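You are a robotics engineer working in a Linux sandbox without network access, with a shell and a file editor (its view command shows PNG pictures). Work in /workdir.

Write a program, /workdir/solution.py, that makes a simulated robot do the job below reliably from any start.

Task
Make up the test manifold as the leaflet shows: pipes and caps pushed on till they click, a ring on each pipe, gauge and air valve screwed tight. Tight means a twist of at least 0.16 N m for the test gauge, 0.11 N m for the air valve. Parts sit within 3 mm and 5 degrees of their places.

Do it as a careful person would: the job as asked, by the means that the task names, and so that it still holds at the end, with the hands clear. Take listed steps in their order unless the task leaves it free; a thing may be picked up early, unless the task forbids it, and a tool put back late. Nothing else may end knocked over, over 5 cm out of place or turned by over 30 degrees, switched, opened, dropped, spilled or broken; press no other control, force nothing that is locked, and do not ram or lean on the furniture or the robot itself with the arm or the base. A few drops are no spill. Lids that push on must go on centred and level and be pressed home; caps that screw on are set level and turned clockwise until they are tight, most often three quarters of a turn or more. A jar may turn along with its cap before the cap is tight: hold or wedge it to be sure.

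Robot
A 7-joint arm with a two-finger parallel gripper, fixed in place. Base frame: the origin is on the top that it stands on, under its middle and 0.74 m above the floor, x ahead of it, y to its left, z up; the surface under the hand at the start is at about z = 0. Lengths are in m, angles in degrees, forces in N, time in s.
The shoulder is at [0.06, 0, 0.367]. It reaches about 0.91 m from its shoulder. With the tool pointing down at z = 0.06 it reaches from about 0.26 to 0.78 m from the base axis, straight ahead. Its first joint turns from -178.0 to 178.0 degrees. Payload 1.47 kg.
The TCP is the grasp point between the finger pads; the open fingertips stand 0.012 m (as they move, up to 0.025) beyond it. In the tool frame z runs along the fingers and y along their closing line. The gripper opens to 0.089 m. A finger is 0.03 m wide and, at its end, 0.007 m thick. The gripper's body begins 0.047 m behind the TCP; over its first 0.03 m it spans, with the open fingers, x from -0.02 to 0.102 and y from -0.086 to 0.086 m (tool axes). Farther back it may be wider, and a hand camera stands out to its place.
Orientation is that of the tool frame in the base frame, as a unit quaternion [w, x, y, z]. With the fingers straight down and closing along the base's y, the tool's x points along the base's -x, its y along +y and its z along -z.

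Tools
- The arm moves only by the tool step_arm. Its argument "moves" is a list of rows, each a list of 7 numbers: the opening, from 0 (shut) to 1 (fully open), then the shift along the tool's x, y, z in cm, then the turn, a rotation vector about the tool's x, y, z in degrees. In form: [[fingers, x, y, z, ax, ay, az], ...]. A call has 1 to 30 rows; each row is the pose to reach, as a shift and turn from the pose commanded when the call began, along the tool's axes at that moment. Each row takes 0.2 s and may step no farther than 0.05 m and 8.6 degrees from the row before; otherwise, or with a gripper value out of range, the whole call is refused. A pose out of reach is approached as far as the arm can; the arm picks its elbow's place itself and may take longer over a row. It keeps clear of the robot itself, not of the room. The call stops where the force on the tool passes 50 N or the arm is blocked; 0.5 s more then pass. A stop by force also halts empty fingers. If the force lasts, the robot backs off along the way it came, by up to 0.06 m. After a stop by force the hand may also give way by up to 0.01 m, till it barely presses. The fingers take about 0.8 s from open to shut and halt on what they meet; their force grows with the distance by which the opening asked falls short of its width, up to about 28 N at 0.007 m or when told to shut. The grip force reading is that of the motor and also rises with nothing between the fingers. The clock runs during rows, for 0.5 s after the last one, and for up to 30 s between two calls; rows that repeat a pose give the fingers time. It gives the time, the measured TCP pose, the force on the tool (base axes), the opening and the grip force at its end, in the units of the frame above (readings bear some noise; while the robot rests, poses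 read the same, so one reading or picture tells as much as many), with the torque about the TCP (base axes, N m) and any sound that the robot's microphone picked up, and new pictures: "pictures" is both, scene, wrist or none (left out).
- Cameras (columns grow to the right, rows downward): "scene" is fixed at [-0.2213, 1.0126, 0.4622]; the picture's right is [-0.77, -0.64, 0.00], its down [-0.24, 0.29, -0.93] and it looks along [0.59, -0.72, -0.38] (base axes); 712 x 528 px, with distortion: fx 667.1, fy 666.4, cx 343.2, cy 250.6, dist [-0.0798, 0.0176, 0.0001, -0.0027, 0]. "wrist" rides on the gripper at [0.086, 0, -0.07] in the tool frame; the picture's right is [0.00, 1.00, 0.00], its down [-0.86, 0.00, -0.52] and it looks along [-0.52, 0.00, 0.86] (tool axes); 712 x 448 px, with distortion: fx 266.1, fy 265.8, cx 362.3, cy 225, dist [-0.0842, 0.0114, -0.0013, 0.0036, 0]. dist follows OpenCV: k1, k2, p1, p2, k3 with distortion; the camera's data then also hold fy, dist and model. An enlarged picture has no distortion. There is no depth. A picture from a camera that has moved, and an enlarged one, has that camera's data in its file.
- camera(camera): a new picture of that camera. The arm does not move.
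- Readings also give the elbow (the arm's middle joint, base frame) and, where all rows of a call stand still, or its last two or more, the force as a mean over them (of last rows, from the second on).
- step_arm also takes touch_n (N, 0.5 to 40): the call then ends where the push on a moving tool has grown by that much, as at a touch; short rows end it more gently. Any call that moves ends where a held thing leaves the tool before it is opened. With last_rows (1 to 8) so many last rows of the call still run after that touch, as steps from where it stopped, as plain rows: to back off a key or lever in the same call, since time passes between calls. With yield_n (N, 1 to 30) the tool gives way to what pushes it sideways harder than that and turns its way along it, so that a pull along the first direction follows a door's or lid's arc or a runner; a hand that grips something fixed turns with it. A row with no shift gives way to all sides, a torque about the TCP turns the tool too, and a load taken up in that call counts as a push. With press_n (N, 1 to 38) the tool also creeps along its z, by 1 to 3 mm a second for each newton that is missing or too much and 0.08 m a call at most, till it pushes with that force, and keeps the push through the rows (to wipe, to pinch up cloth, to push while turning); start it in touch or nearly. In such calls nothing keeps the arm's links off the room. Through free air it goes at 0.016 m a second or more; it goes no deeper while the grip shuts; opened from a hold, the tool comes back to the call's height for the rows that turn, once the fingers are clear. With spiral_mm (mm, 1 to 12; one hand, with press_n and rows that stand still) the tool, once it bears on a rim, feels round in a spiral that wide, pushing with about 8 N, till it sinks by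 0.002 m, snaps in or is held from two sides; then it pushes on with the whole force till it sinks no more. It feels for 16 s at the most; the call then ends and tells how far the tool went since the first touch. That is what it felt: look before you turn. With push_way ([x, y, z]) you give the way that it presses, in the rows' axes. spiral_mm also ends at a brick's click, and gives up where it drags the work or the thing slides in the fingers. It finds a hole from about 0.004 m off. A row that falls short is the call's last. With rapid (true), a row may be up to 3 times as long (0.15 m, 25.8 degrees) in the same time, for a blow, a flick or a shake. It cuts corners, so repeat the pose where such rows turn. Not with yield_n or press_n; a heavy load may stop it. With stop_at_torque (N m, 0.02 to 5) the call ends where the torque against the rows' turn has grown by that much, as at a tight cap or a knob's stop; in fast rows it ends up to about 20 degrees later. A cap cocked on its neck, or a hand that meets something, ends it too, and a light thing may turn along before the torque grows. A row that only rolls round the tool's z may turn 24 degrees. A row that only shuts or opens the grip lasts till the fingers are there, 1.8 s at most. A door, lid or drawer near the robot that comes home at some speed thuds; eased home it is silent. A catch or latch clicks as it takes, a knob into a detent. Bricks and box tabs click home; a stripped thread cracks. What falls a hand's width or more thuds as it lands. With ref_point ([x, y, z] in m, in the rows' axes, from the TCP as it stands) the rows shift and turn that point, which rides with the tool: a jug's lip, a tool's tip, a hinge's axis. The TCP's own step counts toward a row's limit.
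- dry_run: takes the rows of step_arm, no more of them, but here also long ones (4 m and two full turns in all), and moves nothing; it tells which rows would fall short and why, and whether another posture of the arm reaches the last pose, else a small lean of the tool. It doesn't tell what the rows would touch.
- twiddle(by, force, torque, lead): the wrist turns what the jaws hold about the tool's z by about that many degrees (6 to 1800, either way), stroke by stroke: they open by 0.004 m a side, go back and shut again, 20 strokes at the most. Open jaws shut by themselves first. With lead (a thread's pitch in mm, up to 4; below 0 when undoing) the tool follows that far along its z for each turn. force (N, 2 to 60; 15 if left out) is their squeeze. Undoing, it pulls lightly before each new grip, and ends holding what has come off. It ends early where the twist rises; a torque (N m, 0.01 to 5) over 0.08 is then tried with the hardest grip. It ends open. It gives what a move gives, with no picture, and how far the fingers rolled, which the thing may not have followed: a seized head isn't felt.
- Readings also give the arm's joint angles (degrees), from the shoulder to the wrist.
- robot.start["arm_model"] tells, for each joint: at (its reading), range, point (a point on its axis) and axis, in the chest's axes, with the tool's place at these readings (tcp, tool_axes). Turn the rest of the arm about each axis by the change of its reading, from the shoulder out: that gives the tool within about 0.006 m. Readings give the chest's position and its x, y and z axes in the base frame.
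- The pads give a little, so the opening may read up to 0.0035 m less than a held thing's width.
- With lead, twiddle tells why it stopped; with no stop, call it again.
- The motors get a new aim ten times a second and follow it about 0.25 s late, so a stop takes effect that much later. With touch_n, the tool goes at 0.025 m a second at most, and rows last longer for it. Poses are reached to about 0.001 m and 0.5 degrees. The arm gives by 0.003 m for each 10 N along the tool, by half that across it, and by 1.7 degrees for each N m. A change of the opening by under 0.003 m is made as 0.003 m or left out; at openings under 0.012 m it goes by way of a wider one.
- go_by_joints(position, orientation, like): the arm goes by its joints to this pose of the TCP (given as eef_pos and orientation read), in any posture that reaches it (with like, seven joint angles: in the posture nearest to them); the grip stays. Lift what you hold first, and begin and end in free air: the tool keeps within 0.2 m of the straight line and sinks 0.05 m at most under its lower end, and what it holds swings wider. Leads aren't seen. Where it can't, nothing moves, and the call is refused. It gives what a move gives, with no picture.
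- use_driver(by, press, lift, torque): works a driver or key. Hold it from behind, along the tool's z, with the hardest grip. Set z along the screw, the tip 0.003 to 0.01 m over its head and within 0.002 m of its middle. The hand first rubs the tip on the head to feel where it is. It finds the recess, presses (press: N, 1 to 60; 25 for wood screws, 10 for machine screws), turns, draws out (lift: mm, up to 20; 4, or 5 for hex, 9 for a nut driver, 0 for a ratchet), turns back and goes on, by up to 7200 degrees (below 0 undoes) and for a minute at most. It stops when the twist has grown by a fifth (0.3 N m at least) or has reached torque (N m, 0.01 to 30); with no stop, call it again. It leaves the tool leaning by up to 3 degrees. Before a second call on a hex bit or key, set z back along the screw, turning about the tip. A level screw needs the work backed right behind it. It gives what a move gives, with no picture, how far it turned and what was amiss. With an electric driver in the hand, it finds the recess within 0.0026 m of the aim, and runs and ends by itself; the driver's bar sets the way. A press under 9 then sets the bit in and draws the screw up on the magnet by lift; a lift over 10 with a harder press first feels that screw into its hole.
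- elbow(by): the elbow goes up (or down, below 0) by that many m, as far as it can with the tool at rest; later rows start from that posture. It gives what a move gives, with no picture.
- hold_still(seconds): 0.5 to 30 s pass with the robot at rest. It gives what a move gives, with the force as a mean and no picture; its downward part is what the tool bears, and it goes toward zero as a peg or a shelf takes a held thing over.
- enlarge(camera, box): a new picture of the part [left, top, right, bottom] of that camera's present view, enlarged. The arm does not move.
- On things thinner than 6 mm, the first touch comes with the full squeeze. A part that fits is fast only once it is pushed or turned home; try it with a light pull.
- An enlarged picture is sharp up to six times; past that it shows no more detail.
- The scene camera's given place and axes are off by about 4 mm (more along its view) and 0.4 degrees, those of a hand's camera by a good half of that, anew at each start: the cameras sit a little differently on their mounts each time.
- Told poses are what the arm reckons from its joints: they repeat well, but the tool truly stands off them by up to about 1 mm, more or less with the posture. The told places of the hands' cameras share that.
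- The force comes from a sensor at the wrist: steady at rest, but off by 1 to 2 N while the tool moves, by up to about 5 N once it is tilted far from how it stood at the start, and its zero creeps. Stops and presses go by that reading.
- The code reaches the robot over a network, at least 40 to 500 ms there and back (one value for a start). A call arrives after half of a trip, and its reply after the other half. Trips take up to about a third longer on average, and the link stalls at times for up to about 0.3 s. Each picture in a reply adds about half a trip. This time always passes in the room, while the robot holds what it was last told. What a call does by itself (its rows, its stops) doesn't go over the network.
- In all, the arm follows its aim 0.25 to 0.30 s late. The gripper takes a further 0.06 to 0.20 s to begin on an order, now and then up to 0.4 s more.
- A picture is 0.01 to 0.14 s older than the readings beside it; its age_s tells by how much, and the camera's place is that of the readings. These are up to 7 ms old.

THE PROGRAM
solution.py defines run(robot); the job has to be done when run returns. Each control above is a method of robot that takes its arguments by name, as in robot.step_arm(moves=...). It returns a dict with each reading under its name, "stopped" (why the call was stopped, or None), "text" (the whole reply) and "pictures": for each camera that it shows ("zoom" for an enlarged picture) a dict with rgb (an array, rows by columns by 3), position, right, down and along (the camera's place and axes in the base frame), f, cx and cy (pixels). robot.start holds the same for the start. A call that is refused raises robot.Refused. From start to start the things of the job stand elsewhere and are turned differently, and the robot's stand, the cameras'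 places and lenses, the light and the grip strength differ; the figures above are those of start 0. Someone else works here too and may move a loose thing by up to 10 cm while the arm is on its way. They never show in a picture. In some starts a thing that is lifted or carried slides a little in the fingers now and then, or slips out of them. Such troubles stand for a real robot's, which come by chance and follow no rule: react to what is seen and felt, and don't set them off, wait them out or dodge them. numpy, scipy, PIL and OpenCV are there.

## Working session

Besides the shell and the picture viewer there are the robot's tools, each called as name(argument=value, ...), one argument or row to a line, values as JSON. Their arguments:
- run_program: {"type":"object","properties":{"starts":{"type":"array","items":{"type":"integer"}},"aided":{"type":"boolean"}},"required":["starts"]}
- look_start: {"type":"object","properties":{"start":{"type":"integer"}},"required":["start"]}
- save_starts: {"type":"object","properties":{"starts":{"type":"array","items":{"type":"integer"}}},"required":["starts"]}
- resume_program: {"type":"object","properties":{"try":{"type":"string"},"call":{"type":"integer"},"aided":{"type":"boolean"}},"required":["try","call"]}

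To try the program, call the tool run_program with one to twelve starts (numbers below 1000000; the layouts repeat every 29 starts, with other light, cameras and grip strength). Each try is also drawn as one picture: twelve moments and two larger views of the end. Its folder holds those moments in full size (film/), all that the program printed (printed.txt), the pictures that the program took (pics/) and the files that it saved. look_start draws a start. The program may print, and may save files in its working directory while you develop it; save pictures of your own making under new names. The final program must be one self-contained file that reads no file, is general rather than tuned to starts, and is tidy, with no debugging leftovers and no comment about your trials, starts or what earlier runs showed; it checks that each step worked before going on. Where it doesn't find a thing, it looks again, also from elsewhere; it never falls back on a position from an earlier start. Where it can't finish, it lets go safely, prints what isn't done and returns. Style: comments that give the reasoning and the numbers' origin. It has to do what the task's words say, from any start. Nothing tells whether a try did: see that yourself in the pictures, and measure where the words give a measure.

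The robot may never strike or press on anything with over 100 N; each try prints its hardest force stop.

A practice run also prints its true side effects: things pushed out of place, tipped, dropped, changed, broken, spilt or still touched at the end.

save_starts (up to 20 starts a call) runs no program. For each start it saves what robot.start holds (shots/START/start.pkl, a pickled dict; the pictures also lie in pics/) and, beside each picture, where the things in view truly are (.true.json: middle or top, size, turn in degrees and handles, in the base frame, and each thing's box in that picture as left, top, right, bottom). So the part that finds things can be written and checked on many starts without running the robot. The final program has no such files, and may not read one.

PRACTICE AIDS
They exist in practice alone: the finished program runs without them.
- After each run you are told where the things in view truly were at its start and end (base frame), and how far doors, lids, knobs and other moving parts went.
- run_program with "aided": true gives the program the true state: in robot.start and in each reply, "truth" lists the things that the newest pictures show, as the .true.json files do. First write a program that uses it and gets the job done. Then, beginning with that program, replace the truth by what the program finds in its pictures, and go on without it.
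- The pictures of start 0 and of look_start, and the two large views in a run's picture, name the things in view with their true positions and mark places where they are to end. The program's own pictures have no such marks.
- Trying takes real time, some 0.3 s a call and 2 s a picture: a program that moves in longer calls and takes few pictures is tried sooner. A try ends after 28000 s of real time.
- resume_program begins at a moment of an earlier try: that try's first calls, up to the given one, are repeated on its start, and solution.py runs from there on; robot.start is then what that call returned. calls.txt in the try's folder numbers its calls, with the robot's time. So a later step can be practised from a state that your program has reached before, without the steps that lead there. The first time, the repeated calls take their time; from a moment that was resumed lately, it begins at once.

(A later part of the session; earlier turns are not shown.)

```bash
cd /workdir && cat src/55_fit.py src/60_bench.py
```

```text
# ---------------------------------------------------------------- fitting shapes to pictures

def play(turns, shifts):
    """How far a pose may be off: degrees about, and mm along, three axes."""
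    return np.r_[np.radians(np.broadcast_to(turns, 3)), np.broadcast_to(shifts, 3) * MM] + 1e-6


AT_REST = play((0, 0, 20), (10, 10, 0))
ANY_WAY = play(10, 5)


def nearest_edges(picture, pose, sketch, reach):
    """Looks across each sketched edge for a real one, within about `reach`. Gives the
    directions looked in, the offsets found (px), their contrasts and the reach in px."""
    points = apply(pose, sketch.edges)
    pixels = picture.project(points)
    across = unit(picture.project(apply(pose, sketch.edges + MM * sketch.ways)) - pixels)[:, ::-1] * (1, -1)
    width = np.maximum(1.5, reach * picture.f / np.linalg.norm(points - picture.pose[:3, 3], axis=1))
    ticks = np.linspace(-2.5, 2.5, 16)
    profiles = sample(picture.tones, pixels[:, None] + (width[:, None] * ticks)[..., None] * across[:, None])
    ticks = (ticks[1:] + ticks[:-1]) / 2
    power = (np.diff(profiles, axis=1) ** 2).sum(2)
    # Shading and grain run through the whole profile; an edge stands out from them.
    power = np.maximum(power - np.percentile(power, 30, axis=1)[:, None], 1e-9) * np.exp(-ticks ** 2 / 2)
    return across, width * (power @ ticks) / power.sum(1), np.sqrt(power.sum(1)), width


def refine(thing, pictures, solids, freedom=AT_REST, reach=2 * MM, axes=np.eye(3), calibrate=False):
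    """Moves a thing till its edges lie on those in the pictures, by least squares with a
    shrinking reach. `freedom` counts along `axes`. May correct the camera's mount too."""
    shape, pose = thing
    eye = pictures[0].eye
    # The mount is off by some 0.25 degrees and 2.5 mm (data sheet).
    stiffness = np.r_[freedom, play(0.25, 2.5) if calibrate else play(0, 0)] ** -2.0
    gone = np.zeros(12)
    if calibrate:
        gone[6:] = np.r_[Rotation.from_matrix(eye.error[:3, :3]).as_rotvec(), eye.error[:3, 3]]
    for index, part in enumerate(np.geomspace(1, 0.15 * MM / reach, 15)):
        if index % 5 == 0:
            sketches = [picture.sketch(Thing(shape, pose), solids) for picture in pictures]
        frame = pose_of(axes, apply(pose, shape.middle))
        normal, pull = np.diag(stiffness), -stiffness * gone
        for picture, sketch in zip(pictures, sketches):
            if len(sketch.edges) < 5:
                continue
            across, offsets, contrast, width = nearest_edges(picture, pose, sketch, reach * part)
            seen = apply(inverse(picture.pose) @ pose, sketch.edges)
            slope = picture.f / seen[:, 2:] * np.c_[across, -(across * seen[:, :2]).sum(1) / seen[:, 2]]
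            own_slope = slope @ picture.pose[:3, :3].T @ axes
            rates = np.c_[np.cross(apply(inverse(frame) @ pose, sketch.edges), own_slope), own_slope,
                          -np.cross(seen, slope), -slope]
            # Neighbouring samples err alike, so each counts as unsure by the whole reach.
            weights = ramp(contrast, 0.02, 0.15) / (width ** 2 + 2 * offsets ** 2)
            normal += rates.T @ (rates * weights[:, None])
            pull += rates.T @ (offsets * weights)
        step = np.linalg.solve(normal, pull)
        gone += step
        pose = frame @ motion(step[:6]) @ inverse(frame) @ pose
        if calibrate:
            eye.error = motion(gone[6:])
    if not shape.fold:      # a round thing's spin cannot be seen, so it stays as it was
        pose = pose_of(axes_from(thing.pose[:3, 1], pose[:3, 2]), pose[:3, 3])
    return Thing(shape, pose)


def colour_match(thing, pictures, solids, shifts=np.zeros((1, 3))):
    """For each shift of a thing, how far it has its colours while its plain faces and its
    surroundings lack them (1 at best). Small pieces count for more than their share."""
    shape, pose = thing
    total, shown, weight = np.zeros(len(shifts)), 0, 1e-9

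    def fit(picture, points, colours):
        if not len(points):
            return 0
        some = slice(None, None, len(points) // 100 + 1)
        return picture.colour_at(apply(pose, points[some]) + shifts[:, None],
                                 np.broadcast_to(colours, len(points))[some]).mean(1)

    shares = np.bincount(shape.spot_labels[:, 1], minlength=SHINY)[:PLAIN] / len(shape.spots)
    for picture in pictures:
        sketch = picture.sketch(thing, solids)
        counts = np.bincount(sketch.colours, minlength=SHINY)
        weights = np.sqrt(counts[:PLAIN])
        for colour in np.flatnonzero(weights):
            total += weights[colour] * fit(picture, sketch.spots[sketch.colours == colour], colour)
        on_plain = fit(picture, sketch.spots[sketch.colours == PLAIN], shape.colour)
        total -= weights.sum() * (fit(picture, sketch.beside, sketch.not_colours)
                                  + on_plain * counts[PLAIN] / max(counts.sum(), 1))
        # A colour that is out of sight counts against the pose, with half of its usual weight.
        weight += np.maximum(weights, np.sqrt(shares * counts.sum()) / 2).sum()
        shown += counts.sum()
    # A free view shows a twelfth of the spots at the least; less than that proves little.
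    return total / weight * min(1, 12 * shown / len(shape.spots))


def outline_match(thing, pictures, solids):
    """The share of a thing's outline that lies on edges in the pictures."""
    hits = []
    for picture in pictures:
        sketch = picture.sketch(thing, solids)
        if sketch.outline.any():
            _, offsets, contrast, width = nearest_edges(picture, thing.pose, sketch, 0.7 * MM)
            hits += list((ramp(contrast, 0.03, 0.12) * ramp(np.abs(offsets) / width, 1.2, 0.6))[sketch.outline])
    return sum(hits) / max(len(hits), 15)


def grade(thing, pictures, solids):
    """How well the pictures bear a thing out, from 0 to 1: it takes both colour and outline."""
    return max(colour_match(thing, pictures, solids)[0], 0) * outline_match(thing, pictures, solids)


def search(things, pictures, solids, shifts):
    """The best match among these things at all these shifts, and its score."""
    scores = np.array([colour_match(thing, pictures, solids, shifts) for thing in things])
    which, where = np.unravel_index(scores.argmax(), scores.shape)
    return moved(things[which], shift(shifts[where])), scores.max()


def moved(thing, by):
    return Thing(thing.shape, by @ thing.pose)


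def spun(thing, angles, axis=Z):
    return [moved(thing, turn(axis, angle, centre_of(thing))) for angle in angles]


def flat_shifts(span, count):
    ticks = np.linspace(-span, span, count)
    return grid(ticks, ticks, [0])


def best_graded(things, pictures, solids):
    return max(((grade(thing, pictures, solids), thing) for thing in things), key=lambda pair: pair[0])


def settle(thing, pictures, solids):
    """From a rough pose of a resting thing to an exact one, with its grade."""
    step = thing.shape.spacing
    upright_and_round = not thing.shape.fold and abs(thing.pose[2, 2]) > 0.99
    things = spun(thing, [0] if upright_and_round else range(-9, 10, 3))
    found, _ = search(things, pictures, solids, flat_shifts(3 * step, 13))
    return best_graded([refine(start, pictures, solids, reach=step) for start in (thing, found)], pictures, solids)


def guesses(shape, picture, pixel, solids, fallen=False):
    """For each way that a shape may rest, on the bench or on a plank, its best pose at a
    patch of its colour. The plank under standing pipes need not be known."""
    for rest, level in itertools.product([*shape.rests, *shape.falls * fallen], (0, PLANK * MM)):
        thing = Thing(shape, rest @ shift(-shape.heart))
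        place, = picture.on_level(pixel[None], level - apply(thing.pose, shape.corners)[:, 2].min())
        on_plank = fallen and distance_to(solids, place * (1, 1, 0) + level / 2 * Z) < 0
        on_pegs = shape in (PIPE_SET, *PIPES) and rest is UPRIGHT
        if (on_plank or on_pegs) if level else shape is not PIPE_SET:
            headings = range(0, max(shape.fold, 1) if abs(rest[2, 2]) > 0.99 else 360, 15)
            thing, score = search([moved(thing, shift(place) @ turn(Z, angle)) for angle in headings], [picture],
                                  solids, flat_shifts(0.55 * shape.radius, 21 if shape.radius > 0.07 else 11))
            if score > 0.3:
                yield thing


def tumble(shape, place, pictures, solids):
    """The best pose near a place for a part that may lie any way, from ever finer trials."""
    thing = Thing(shape, shift(place - shape.heart))
    twists = Rotation.random(600 if shape is GAUGE else 150, random_state=0).as_rotvec()
    for scale, count in ((1, len(twists)), (0.3, 80), (0.12, 50), (0.05, 30)):
        heart = shift(apply(thing.pose, shape.heart))
        ticks = np.linspace(-0.6, 0.6, 7) * shape.radius * scale ** 0.7
        trials = [moved(thing, heart @ motion(np.r_[twist * scale, 0, 0, 0]) @ inverse(heart))
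                  for twist in twists[:count]]
        thing, _ = search([thing, *trials], pictures, solids, grid(ticks, ticks, ticks))
    return refine(thing, pictures, solids, ANY_WAY)


def measure(thing, pictures, solids):
    """A known thing's present pose, with its grade. Gauge and valve may have turned any way."""
    shape, pose = thing
    starts = [thing]
    if shape in (GAUGE, VALVE):
        starts += guesses(shape, pictures[0], pictures[0].project(apply(pose, shape.heart)), solids)
    return max((settle(start, pictures, solids) for start in starts), key=lambda pair: pair[0])


def in_fingers(part, picture, axes):
    """A held part as the picture shows it; `axes` have y across the pads and z along the view.
    Only its outline counts, since brass and black things are behind it."""

    def match(thing):
        return outline_match(thing, [picture], [])

    kept = refine(part, [picture], [], play(0, (3, 3, 0)), axes=axes)
    if part.shape is GAUGE and abs(part.pose[:3, 1] @ axes[:, 1]) < 0.5:
        # A dial that is held by its rim may roll.
        starts = [moved(part, turn(part.pose[:3, 1], angle, apply(part.pose, GAUGE.heart)))
                  for angle in range(-12, 13, 4)]
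        rolled = [refine(start, [picture], [], play((0, 3, 0), (1, 0, 1)), axes=part.pose[:3, :3]) for start in starts]
        return max(kept, *rolled, key=lambda thing: match(thing) + 0.08 * (thing is kept))
    if np.abs((kept.pose - part.pose)[:3, 3] @ axes[:, 0]) < 2 * MM and match(kept) > 0.7:
        return kept
    # It looks off by more than a pickup errs, so it may have slid down between the pads.
    slid = [refine(moved(part, shift(-drop * MM * Z)), [picture], [], play(0, (0, 3, 3)), axes=axes_from(axes[:, 1], Z))
            for drop in (3, 6, 9, 12)]
    return max(kept, *slid, key=lambda thing: match(thing) - 0.03 * (thing is kept))


def block_guesses(picture, pixel, pixels):
    """The gauge block is of the bench's wood, so it is told by two holes 80 mm apart."""
    hole = picture.on_level(pixel[None], PLANK * MM)[0] * (1, 1, 0)
    for other in picture.on_level(pixels, PLANK * MM) * (1, 1, 0):
        if abs(flat_distance(hole, other) - 80 * MM) < 6 * MM:
            for side in (0, 180):
                thing = Thing(GAUGE_BLOCK, shift((hole + other) / 2) @ turn(Z, heading(other - hole) + side) @ at(-5))
                if colour_match(thing, [picture], [])[0] > 0.4:
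                    yield thing


def views_of(thing, pictures, solids):
    """The pictures that show a third of a thing, provided that one shows most of it."""
    spots = apply(thing.pose, thing.shape.spots[:60])
    shares = [picture.shows(spots, solids).mean() for picture in pictures]
    return [picture for picture, share in zip(pictures, shares) if share > 0.33 and max(shares) > 0.66]


# ---------------------------------------------------------------- what is where

# Large things are found first, since they hide small ones and have pieces that look like them.
SMALL_THINGS = [[PIPE_SET], [GAUGE, TAPE, SPOOL, RED_PIPE, BLUE_PIPE], [CAP, VALVE], [RING]]
TIERS = [[MANIFOLD], [LEAFLET], *SMALL_THINGS, [GAUGE_BLOCK]]
SURE = 0.55         # a grade that knots and shadows do not get


def believed(thing, mark):
    """Six tenths of both colour and outline will do; print covers half of the leaflet's white."""
    return bool(mark > (0.18 if thing.shape is LEAFLET else 0.36))


class Bench:
    """What is known of the things on the bench."""

    def __init__(self):
        self.loose = []         # things in the base frame, the manifold among them
        self.fitted = {}        # for each step, its part in the board's frame

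    def all(self, *shapes):
        return [thing for thing in self.loose if thing.shape in shapes]

    @property
    def manifold(self):
        if not self.all(MANIFOLD):
            raise Setback("the manifold is not in sight")
        return self.all(MANIFOLD)[0]

    @property
    def board(self):
        return self.manifold.pose

    def things(self, but=None):
        fitted = [moved(part, board.pose) for board in self.all(MANIFOLD)
                  for step, part in self.fitted.items() if step is not but]
        return [thing for thing in self.loose if thing is not but] + fitted

    def solids(self, but=None):
        return STAND + solids_of(self.things(but))

    def replace(self, old, *new):
        self.loose = [thing for thing in self.loose if thing is not old] + list(new)

    def in_reach(self, points):
        """The kit is laid out round the board; farther off come the floor and the next bench."""
        if not self.all(MANIFOLD):
            return np.ones(len(points), bool)
        return (np.abs(apply(inverse(self.board), points)[:, :2]) < (0.6, 0.42)).all(1)

    def coloured(self, *colours):
        """The solids of all known pieces in these colours, and the robot's stand."""
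        return STAND + [solid for shape, pose in self.things() for piece in shape.pieces
                        if piece.colour in colours for solid in placed(pose, [piece.solid])]

    def candidates(self, shape, pictures, fallen):
        """Resting things that would account for patches of the shape's colour, with their grades."""
        solids, found, sure = self.solids(), [], []
        for picture in pictures:
            pixels = picture.patches(shape, self.coloured(*range(PLAIN)))
            pixels = pixels[self.in_reach(picture.on_level(pixels, 0))]
            for pixel, below in zip(pixels, picture.on_level(pixels, 0)):
                if crossings(solids_of(sure), below[None], picture.pose[:3, 3], 2 * MM).any():
                    continue
                for thing in (block_guesses(picture, pixel, pixels) if shape is GAUGE_BLOCK
                              else guesses(shape, picture, pixel, solids, fallen)):
                    if views := views_of(thing, pictures, solids):
                        found.append(settle(thing, views, solids))
                sure = [thing for mark, thing in found if mark > SURE]
                if sure and shape not in KIT:
                    return found
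        if fallen and not sure:
            found += self.propped(shape, pictures)
        return found

    def propped(self, shape, pictures):
        """The like for a part that leans on something or lies on top of it. It is tried
        wherever along a patch's ray most pictures show its colour."""
        solids, alike = self.solids(), self.coloured(shape.colour)
        patches = [(picture, picture.patches(shape, alike)) for picture in pictures]
        places = np.vstack([picture.on_level(pixels, z * MM) for picture, pixels in patches for z in range(4, 130, 4)])
        places = places[self.in_reach(places) & (distance_to(solids, places) > MM)]
        star = 0.35 * shape.width * np.vstack([np.eye(3), -np.eye(3)])
        votes = sum(picture.colour_at(places[:, None] + star, shape.colour).mean(1) * picture.shows(places, solids)
                    * picture.shows(picture.on_level(picture.project(places), 0), alike) for picture in pictures)
        for _ in range(4):
            if votes.max(initial=0) < 1.1:
                return
            place = places[votes.argmax()]
            votes[np.linalg.norm(places - place, axis=1) < shape.radius] = 0
            views = [picture for picture in pictures if picture.shows(place[None], solids)[0]][:4]
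            thing = tumble(shape, place, views, solids)
            # So free a pose always fits a little better than a resting one.
            mark = 0.9 * grade(thing, views, solids)
            yield mark, thing
            if mark > SURE:
                return

    def admit(self, candidates):
        """Takes in the believable candidates, the best first, where there is room for them."""
        for mark, thing in sorted(candidates, key=lambda pair: -pair[0]):
            overlap = distance_to(self.solids(), apply(thing.pose, thing.shape.spots[:200])) < -MM / 2
            twin = any(np.linalg.norm(centre_of(other) - centre_of(thing)) < 12 * MM
                       for other in self.all(thing.shape))
            if believed(thing, mark) and overlap.mean() < 0.1 and not twin and self.lacks(thing.shape):
                self.loose += ([Thing(pipe, thing.pose @ at(*place)) for place, pipe in PEGS]
                               if thing.shape is PIPE_SET else [thing])

    def lacks(self, shape):
        if shape is PIPE_SET:
            return not any(thing.shape in PIPES for thing in self.things())
        return sum(thing.shape is shape for thing in self.things()) < KIT.get(shape, 1)

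    def update(self, pictures, tiers=TIERS, fallen=None):
        """Corrects or forgets the things that the pictures should show, and adds missing ones.
        Parts of the `fallen` shape may lie any way."""
        for shapes in tiers if pictures else []:
            for thing in self.all(*shapes):
                solids = self.solids(thing)
                views = views_of(thing, pictures, solids)
                if views:
                    mark, better = measure(thing, views, solids)
                    self.replace(thing, *[better] * believed(better, mark))
            self.admit([pair for shape in shapes if self.lacks(shape)
                        for pair in self.candidates(shape, pictures, shape is fallen)])
        self.place_peg_block()

    def place_peg_block(self):
        """The peg block is of the bench's wood too; it lies under the pipes, which stand on
        the corners of a 50 x 60 mm rectangle."""
        feet = [pipe.pose[:3, 3] * (1, 1, 0) for pipe in self.all(*PIPES)]
        for a, b, c in itertools.permutations(feet, 3):
            if np.allclose([flat_distance(*pair) / MM for pair in ((a, b), (b, c), (a, c))], (50, 60, 78), atol=4):
                self.loose = [thing for thing in self.loose if thing.shape is not PEG_BLOCK]
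                self.loose.append(Thing(PEG_BLOCK, shift((a + c) / 2) @ turn(Z, heading(b - a))))
```

```bash
cd /workdir && cat src/70_plan.py src/80_scout.py
```

```text
# ---------------------------------------------------------------- choosing grips

# One step of the leaflet. Heights are those of the part's foot in mm: where it meets its
# counterpart, where the fingers leave it, and where it ends.
Step = namedtuple("Step", "shape place mouth release home")

# A thread catches 8 mm inside its port. The pipe keeps the hand from taking a ring lower than 102.
STEPS = ([Step(GAUGE, GAUGE_PORT, PORT_TOP, 62, 58), Step(VALVE, VALVE_PORT, PORT_TOP, 62, 58)]
         + [Step(RED_PIPE if colour == RED else BLUE_PIPE, place, BARB_TOP, SHOULDER, SHOULDER)
            for place, colour in BARBS]
         + [Step(RING, place, SHOULDER + 85, 102, SHOULDER) for place, _ in BARBS]
         + [Step(CAP, place, SHOULDER + 85, 145, 145) for place, _ in BARBS])

# The gauge is tight 7 degrees short of three whole turns, and its dial is to face the front.
GAUGE_START = -7
AWKWARD = 5.5             # a plan's cost; turning a lying valve upright takes 4 at the best
STAND_OFF = 25 * MM       # the gap at which a held part and its place are measured

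# In the part's frame: the closing line, the width (mm), and points for the pads to cover.
# A hold that is not firm serves only to move the part to free bench.
Hold = namedtuple("Hold", "across width zone firm", defaults=[True])
# The tool's pose in the part's frame, and the part's width between the pads.
Grip = namedtuple("Grip", "tool width firm", defaults=[True])
# A tool pose at which a part is taken or left, and the straight way up from there.
Reach = namedtuple("Reach", "cost tool grip way", defaults=[Z])


def stretch(a, b):
    return np.linspace(a, b, 7) * MM


def round_holds(width, low, high):
    return [Hold(bearing(angle), width, stretch(low * Z, high * Z)) for angle in range(0, 180, 15)]


HOLDS = {
    GAUGE: [Hold(Y, 24, apply(at(z=56, axis=Y), circle(10 * MM, 0, 8)))]
    + [Hold(turn(Y, angle)[:3, 0], 52, stretch((0, -10, 52), (0, 10, 52))) for angle in range(-45, 46, 15)],
    VALVE: [Hold(bearing(angle), 18 if angle % 60 else 20.7, stretch(14 * Z, 25 * Z)) for angle in range(0, 180, 30)]
    + [Hold(turn(bearing(angle + 90), askew)[:3, :3] @ bearing(angle), 23, stretch(14 * Z, 25 * Z), False)
       for angle in (0, 60, 120) for askew in (-20, 20)]
    + [Hold(Z, 49, circle(3 * MM, 24.5 * MM, 8), False)],
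    RED_PIPE: round_holds(16, 55, 83), BLUE_PIPE: round_holds(16, 55, 83),
    RING: round_holds(20.4, 0, 8.4), CAP: round_holds(24.5, 8, 23)}


def opening_for(width):
    """6 mm a side is three times what the hand may be off."""
    return width + 12 * MM


def grips(thing):
    """The ways to take a thing, with their costs. Each covers as much of a hold as it can
    with the tips 2 mm above what the thing rests on, and leaves a thread bare."""
    shape, pose = thing
    floor = apply(pose, shape.corners)[:, 2].min() + 2 * MM
    offsets = grid(range(-14, 15), [0], range(0, 25)) * MM
    thread = circle(5 * MM, 11 * MM, 8)
    for hold, side, pitch in itertools.product(HOLDS[shape], (1, -1), range(-60, 61, 15)):
        across, width = pose[:3, :3] @ hold.across * side, hold.width * MM
        if abs(across[2]) > 0.55:
            continue
        axes = axes_from(across, across * across[2] - Z) @ turn(Y, pitch)[:3, :3]
        tips = apply(pose, hold.zone.mean(0)) + offsets @ axes.T

        def depth(points):
            x, _, z = np.moveaxis((apply(pose, points) - tips[:, None]) @ axes, 2, 0)
            return np.minimum(PAD_HALF_WIDTH - np.abs(x), -z)

        cover = ramp(depth(hold.zone), 0, 5 * MM).mean(1) - 2 * np.linalg.norm(offsets, axis=1)
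        cover[tips[:, 2] - np.abs(axes[2, :2]) @ (PAD_HALF_WIDTH, opening_for(width) / 2 + 7 * MM) < floor] = 0
        usual = np.argmax(cover * (shape not in (GAUGE, VALVE) or depth(thread).max(1) <= 0))
        # In a tight spot the pads may cover the thread, or hold with one of their edges.
        for best in {usual} | {np.argmax(cover * band) for band in (1, offsets[:, 0] > 9 * MM, offsets[:, 0] < -9 * MM)}:
            tool = inverse(pose) @ pose_of(axes, tips[best] - axes[:, 2] * fingertip(width))
            if cover[best] > 0.25:
                cost = 2 * (1 - cover[best]) + (pitch / 55) ** 2 + 3 * abs(across[2])
                yield cost + (2 * (best != usual) if hold.firm else 4), Grip(tool, width, hold.firm)


def lifted(pose, height, way=Z):
    return shift(height * way) @ pose


def travel_of(step):
    return (step.mouth - step.release) * MM


def rise_of(shape):
    """A lift that takes a part, or the fingertips, well over a neighbour of its kind."""
    return 0.11 if shape in PIPES else 0.07


class Planner:
    """Finds poses that the hand can come down on in a straight line."""

    def __init__(self, arm, bench):
        self.arm, self.bench = arm, bench
        self.failed = []        # tool poses at which a pickup or a fitting did not work

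    def workable(self, reaches, solids, rise):
        """The reaches with room for the hand and a posture for the arm, the cheapest first.
        Each test adds to the cost, and is made only when a reach's turn has come."""

        def room(reach):
            way_down = np.array([lifted(reach.tool, rise * part, reach.way) for part in (0, 0.25, 0.5, 1)])
            gap, height = np.min([np.min(hand_clearance(solids, poses, opening), axis=1) for poses, opening in (
                (way_down, opening_for(reach.grip.width)), (way_down[:1], reach.grip.width))], axis=0)
            failures = sum(np.abs((reach.tool - tool) * (1, 1, 1, 40)).max() < 0.4 for tool in self.failed)
            return 2 * ramp(gap, 12 * MM, MM) ** 2 + failures if min(gap, height) > MM else np.inf

        def ease(reach):
            found = self.arm.posture_for([lifted(reach.tool, height, reach.way) for height in (rise, -5 * MM)])
            return max(0, found[1] - 1) if found else np.inf        # an easy posture costs under 1

        queue = sorted((reach.cost, index, (room, ease)) for index, reach in enumerate(reaches))
        while queue and queue[0][0] < np.inf:
            cost, index, tests = heapq.heappop(queue)
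            if tests:
                heapq.heappush(queue, (cost + tests[0](reaches[index]), index, tests[1:]))
            else:
                yield reaches[index]._replace(cost=cost)

    def pickups(self, part):
        things = [part]
        if part.shape in (*PIPES, RING):       # alike at both ends
            things += spun(part, [180], part.pose[:3, 1])
            things = [thing for thing in things if thing.pose[2, 2] > -0.5]
        reaches = [Reach(cost, thing.pose @ grip.tool, grip) for thing in things for cost, grip in grips(thing)]
        if part.shape not in PIPES:
            # Along leaning fingers, a part comes out from under the edge of the robot's stand.
            reaches += [Reach(cost + 1, tool, grip, -tool[:3, 2]) for cost, tool, grip, _ in reaches if tool[2, 2] > -0.9]
        return self.workable(reaches, self.bench.solids(part), rise_of(part.shape))

    def fitting(self, step, grip, any_way=False):
        """The best reach at which to fit a part so held; None if there is none."""
        lean = angle_between(grip.tool[:3, 2], -Z)
        if lean > 77 or not grip.firm:
            return None
        seat = self.bench.board @ at(*step.place, step.release)
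        yaws = [GAUGE_START] if step.shape is GAUGE and not any_way else range(0, 360, 15)
        # The fingers close round a ring's or cap's own pipe, so that one is no obstacle.
        solids = [solid for solid in self.bench.solids()
                  if flat_distance(solid.pose[:3, 3], seat[:3, 3]) > 5 * MM or solid.pose[2, 3] < BARB_TOP * MM]
        # From straight above the camera sees neither the part's foot nor the mouth.
        blind = angle_between(apply(grip.tool, CAMERA), Z) < 15
        cost = (lean / 55) ** 2 + 3 * abs(grip.tool[2, 1]) + blind * (3 if step.shape is GAUGE else 1)
        reaches = [Reach(cost, seat @ turn(Z, yaw) @ grip.tool, grip) for yaw in yaws]
        return next(self.workable(reaches, solids, travel_of(step) + STAND_OFF), None)

    def direct(self, part, step, any_way=False):
        """The best pickup that also lets the part be fitted, with the cost of both; or None."""
        best, first = None, np.inf
        for pickup in self.pickups(part):
            if best and pickup.cost > min(best.cost - 0.2, first + 1):
                break
            fitting = self.fitting(step, pickup.grip, any_way)
            if fitting and not (best and best.cost < pickup.cost + fitting.cost):
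                best, first = pickup._replace(cost=pickup.cost + fitting.cost), min(first, pickup.cost)
        return best

    def lay_downs(self, shape, grip, but=None):
        """The reaches at which to lay a part so held on free bench."""
        solids = self.bench.solids(but)
        spots = apply(self.bench.board, grid(np.arange(-0.4, 0.41, 0.02), np.arange(-0.22, 0.15, 0.02), [0]))
        room = distance_to(solids, spots + np.array([[10], [70]])[..., None] * MM * Z, 0.09).min(0)
        # The hand can lean every way at about 0.45 m from the arm's column.
        costs = 20 * (0.09 - room) + 4 * np.abs(np.linalg.norm((spots - self.arm.kin.shoulder)[:, :2], axis=1) - 0.45)
        reaches = []
        for _ in range(3):
            best = costs.argmin()
            for rest, roll, yaw in itertools.product(shape.rests, range(0, 360, shape.fold or 15), range(0, 360, 30)):
                pose = turn(Z, yaw) @ rest @ turn(Z, roll) @ shift(-shape.middle)
                height = -apply(pose, shape.corners)[:, 2].min()
                tool = shift(spots[best] + height * Z) @ pose @ grip.tool
                steady = height < 15 * MM or shape in PIPES
                if steady and abs(tool[2, 1]) < 0.13 and tool[2, 2] < -0.45 and room[best] > shape.radius:
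                    reaches.append(Reach(costs[best], tool, grip))
            costs[np.linalg.norm(spots - spots[best], axis=1) < 0.12] = np.inf
        return self.workable(reaches, solids, rise_of(shape))

    def plan(self, part, step):
        """A pickup and, where no grip serves well for the fitting too, a way to lay the part
        down so that one does. A gauge that faces another way is the last resort."""
        direct = self.direct(part, step)
        if direct and direct.cost < AWKWARD:
            return direct, None
        for pickup in itertools.islice(self.pickups(part), 20):
            for lay_down in itertools.islice(self.lay_downs(part.shape, pickup.grip, part), 24):
                self.bench.replace(part, laid := Thing(part.shape, lay_down.tool @ inverse(pickup.grip.tool)))
                serves = self.direct(laid, step)
                self.bench.replace(laid, part)
                if serves and serves.cost < AWKWARD - 1:
                    return pickup, lay_down
        return direct or self.direct(part, step, any_way=True), None


# ---------------------------------------------------------------- looking round

class Scout:
    """Takes the hand camera to places, and keeps what is known of the bench up to date."""

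    def __init__(self, robot):
        self.bench = Bench()
        self.arm = Arm(robot, self.obstacles)
        self.eye = Eye(robot, self.arm)
        self.explored = False
        self.sweeps = 0

    def obstacles(self):
        """What has not been looked at counts as taken: the bench up to the leaflet's
        height, and the room beyond its ends, where other work stands, up to 0.4 m."""
        solids = self.bench.solids()
        if not self.explored:
            solids.append(block((-1500, 1500), (-1500, 1500), (0, 275)))
        for board in self.bench.all(MANIFOLD):
            solids += placed(board.pose, [block(xs, (-1500, 1500), (0, 400)) for xs in ((-1500, -700), (700, 1500))])
        return solids

    def look(self, point, radius, distance, slant=10, azimuth=None, unhidden=False):
        """A picture of the surroundings of a point, from as near to the given direction as
        the arm can get. With `unhidden`, nothing but what stands at the point may be in the way."""
        inward = heading(self.arm.kin.shoulder - point)      # the wrist is at ease facing the column
        wanted = leaning(inward if azimuth is None else azimuth, slant)[:, 2]
        others = [solid for solid in self.bench.solids() if flat_distance(solid.pose[:3, 3], point) > 0.03]
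        ways = itertools.product(inward + np.arange(-180, 180, 30), (-35, -20, -5, 10, 25, 35, 45, 55))
        for way in sorted(ways, key=lambda w: angle_between(wanted, leaning(*w)[:, 2]) + abs(w[0] - inward) / 12):
            pose = self.eye.stance(point, *way, distance)
            if unhidden and crossings(others, point + circle(12 * MM, 0, 8), (pose @ self.eye.mount)[:3, 3]).any():
                continue
            found = self.arm.posture_for([pose])
            if found and self.arm.clearance(found[0][None])[0] > 0.025:
                self.arm.travel(pose, found[0])
                return self.eye.shoot(point + circle(radius, 0, 12))
        if unhidden:
            return self.look(point, radius, distance, slant, azimuth)
        raise Setback("a place cannot be looked at")

    def find_board(self):
        """Wide looks from high up, first where the arm is, then farther round."""
        foot = self.arm.kin.shoulder * (1, 1, 0)
        here = heading(self.arm.pose[:3, 3] - foot)
        for azimuth in here + np.array([0, 45, -45, 90, -90, 135, -135]):
            with contextlib.suppress(Setback):
                self.bench.update([self.look(foot + 0.5 * bearing(azimuth), 0.5, 0.56)], [[MANIFOLD]])
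            if self.bench.all(MANIFOLD):
                return
        raise Setback("the manifold is not in sight")

    def circle_round(self, point, radius, distance, slant):
        """Pictures of a place from the board's four sides, as far as the arm gets there."""
        pictures, along = [], heading(self.bench.board[:3, 0])
        for side in range(0, 360, 90):
            with contextlib.suppress(Setback):
                pictures.append(self.look(point, radius, distance, slant, along + side))
        return pictures

    def survey(self):
        """Pictures of all the bench within reach. Later sweeps are closer and from other sides."""
        sweep, self.sweeps = self.sweeps, self.sweeps + 1
        xs, ys, radius = (((-0.33, 0, 0.33), (-0.16, 0.16), 0.24) if not sweep else
                          (np.linspace(-0.44, 0.44, 5), (-0.24, 0, 0.24), 0.18))
        points = np.vstack([grid(xs[::(-1) ** row], [y], [0]) for row, y in enumerate(ys)])
        pictures = []
        for point in apply(self.bench.board, points):
            azimuth = heading(self.arm.kin.shoulder - point) + 120 * sweep
            with contextlib.suppress(Setback):
                pictures.append(self.look(point, radius, 2 * radius, 25 if sweep else 5, azimuth))
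        if not pictures:
            raise Setback("the bench cannot be looked at")
        return pictures

    def explore(self):
        """Finds everything, and calibrates the camera's mount on the manifold seen from all sides."""
        self.arm.nudge(max(0, 0.36 - self.arm.pose[2, 3]) * Z)
        self.find_board()
        pictures = self.survey()
        bare = apply(self.bench.board, grid(np.linspace(-0.4, 0.4, 21), np.linspace(-0.2, 0.16, 10), [MM]))
        self.eye.wood = np.median(np.vstack([
            sample(picture.tones, picture.project(bare)[None])[0][picture.shows(bare, self.bench.solids())]
            for picture in pictures]), axis=0)
        self.calibrate(pictures)
        self.bench.update(pictures, TIERS[1:3])
        self.explored = True
        self.calibrate(pictures + self.circle_round(apply(self.bench.board, 0.08 * Z), 0.12, 0.27, 35))
        self.bench.loose = self.bench.all(MANIFOLD)
        self.bench.update(pictures, TIERS[1:])

    def calibrate(self, pictures):
        _, better = settle(self.bench.manifold, pictures, STAND)
        self.bench.replace(self.bench.manifold, refine(better, pictures, STAND, reach=4 * MM, calibrate=True))

    def look_round(self, point, shape):
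        """Looks for a part round a place, as far as someone may have moved it or it may have rolled."""
        self.bench.update(self.circle_round(point * (1, 1, 0), 0.13, 0.31, 22), TIERS[2:], shape)

    def refind_board(self):
        if self.bench.all(MANIFOLD):
            self.bench.update([self.look(self.bench.board[:3, 3], 0.25, 0.45)], [[MANIFOLD]])
        if not self.bench.all(MANIFOLD):
            self.find_board()

    def revisit(self, shape):
        """The known loose parts of this shape, one after the other, each freshly measured."""
        tried = []
        while fresh := [part for part in self.bench.all(shape)
                        if all(flat_distance(centre_of(part), place) > 25 * MM for place in tried)]:
            place = centre_of(fresh[0])
            tried.append(place)
            try:
                picture = self.look(place, 0.08, 0.25, 20, unhidden=True)
            except Setback:
                continue
            self.bench.update([picture], SMALL_THINGS)
            there = [part for part in self.bench.all(shape) if flat_distance(centre_of(part), place) <= 25 * MM]
            yield from there
            if not there and self.bench.lacks(shape):
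                self.look_round(place, shape)

    def locate(self, shape):
        """Loose parts of this shape. When the known ones are used up, the whole bench is searched."""
        yield from self.revisit(shape)
        if self.sweeps < 5:
            self.bench.update(self.survey(), TIERS[1:], shape)
            yield from self.revisit(shape)

    def close_up(self, thing):
        """The sharpest picture of a thing from where the hand is."""
        margin = thing.shape.radius + 8 * MM
        return self.eye.shoot(centre_of(thing) + margin * np.vstack([np.eye(3), -np.eye(3)]))

    def confirm(self, thing, but):
        """A last look at a thing, from right above it, before the fingers go down."""
        pictures, solids = [self.close_up(thing)], self.bench.solids(but)
        mark, better = settle(thing, pictures, solids)
        # The hand's shadow spoils the colours, and there is only bare bench to tell it from.
        if not believed(better, 1.4 * mark):
            raise Setback(f"the {thing.shape.name} is not where it was")
        return better

    def check_board(self, in_front):
        """The board lies loose, so it is measured again after each push on it."""
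        board = self.bench.manifold
        pictures = [self.eye.shoot(apply(board.pose, MANIFOLD.spots[:100]))]
        mark, better = settle(board, pictures, self.bench.solids(board) + solids_of([in_front]))
        if believed(better, mark):
            self.bench.replace(board, better)

    def sight_in(self, step, held):
        """Measures a held part and the mouth under it in one picture, so that the camera's
        errors cancel. Gives the part's pose and the mouth's middle."""
        part = Thing(step.shape, self.arm.pose @ held)
        seat = self.bench.board @ at(*step.place)
        host = (Thing(PORT, seat) if step.mouth == PORT_TOP else Thing(BARB, seat) if step.mouth == BARB_TOP
                else Thing(RED_PIPE, seat @ at(z=SHOULDER)))
        mouth, rim = apply(seat, step.mouth * MM * Z), circle(10 * MM, 0, 12)
        picture = self.eye.shoot(np.vstack([mouth + 2 * rim - 20 * MM * Z, apply(part.pose, 2 * rim + 25 * MM * Z)]))
        # A picture tells nothing along its view. Heights are twice as sure as places
        # (four times in variance), so a shift across the view is shared out like that.
        axes = axes_from(self.arm.pose[:3, 1], (mouth - picture.pose[:3, 3]) * (1, 1, 4))
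        part = in_fingers(part, picture, axes)
        if outline_match(part, [picture], []) < 0.5:
            raise Setback(f"the {step.shape.name} has shifted in the fingers")
        solids = solids_of([part])
        if picture.shows(mouth + rim, solids).mean() < 0.7:
            return part.pose, mouth
        seen = refine(host, [picture], solids, play(0, (3, 3, 0)), axes=axes)
        if outline_match(seen, [picture], solids) < 0.4:
            raise Setback("the manifold is not where it was")
        return part.pose, apply(seen.pose @ inverse(host.pose), mouth)

    def inspect(self, step):
        """Looks at a step's place from the side. Gives the part that stands there, in the
        board's frame, or None."""
        part = Thing(step.shape, self.bench.board @ at(*step.place, step.home))
        middle = apply(self.bench.board, np.array([*step.place, (step.home + step.mouth) / 2]) * MM)
        pictures = [self.look(middle + part.shape.middle, 0.07, 0.22, 45, unhidden=True)]
        self.bench.fitted.pop(step, None)
        self.check_board(part)
        part, solids = Thing(step.shape, self.bench.board @ at(*step.place, step.home)), self.bench.solids()
        found, _ = search(spun(part, range(0, max(part.shape.fold, 1), 6)), pictures, solids,
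                          grid([0], [0], np.arange(step.mouth - step.home)) * MM)
        at_home = moved(found, shift(part.pose[:3, 3] - found.pose[:3, 3]))
        mark, part = best_graded([refine(thing, pictures, solids, play((0, 0, 10), (0.1, 0.1, 5)))
                                  for thing in (at_home, found)], pictures, solids)
        if believed(part, mark):
            self.bench.fitted[step] = moved(part, inverse(self.bench.board))
        return self.bench.fitted.get(step)
```

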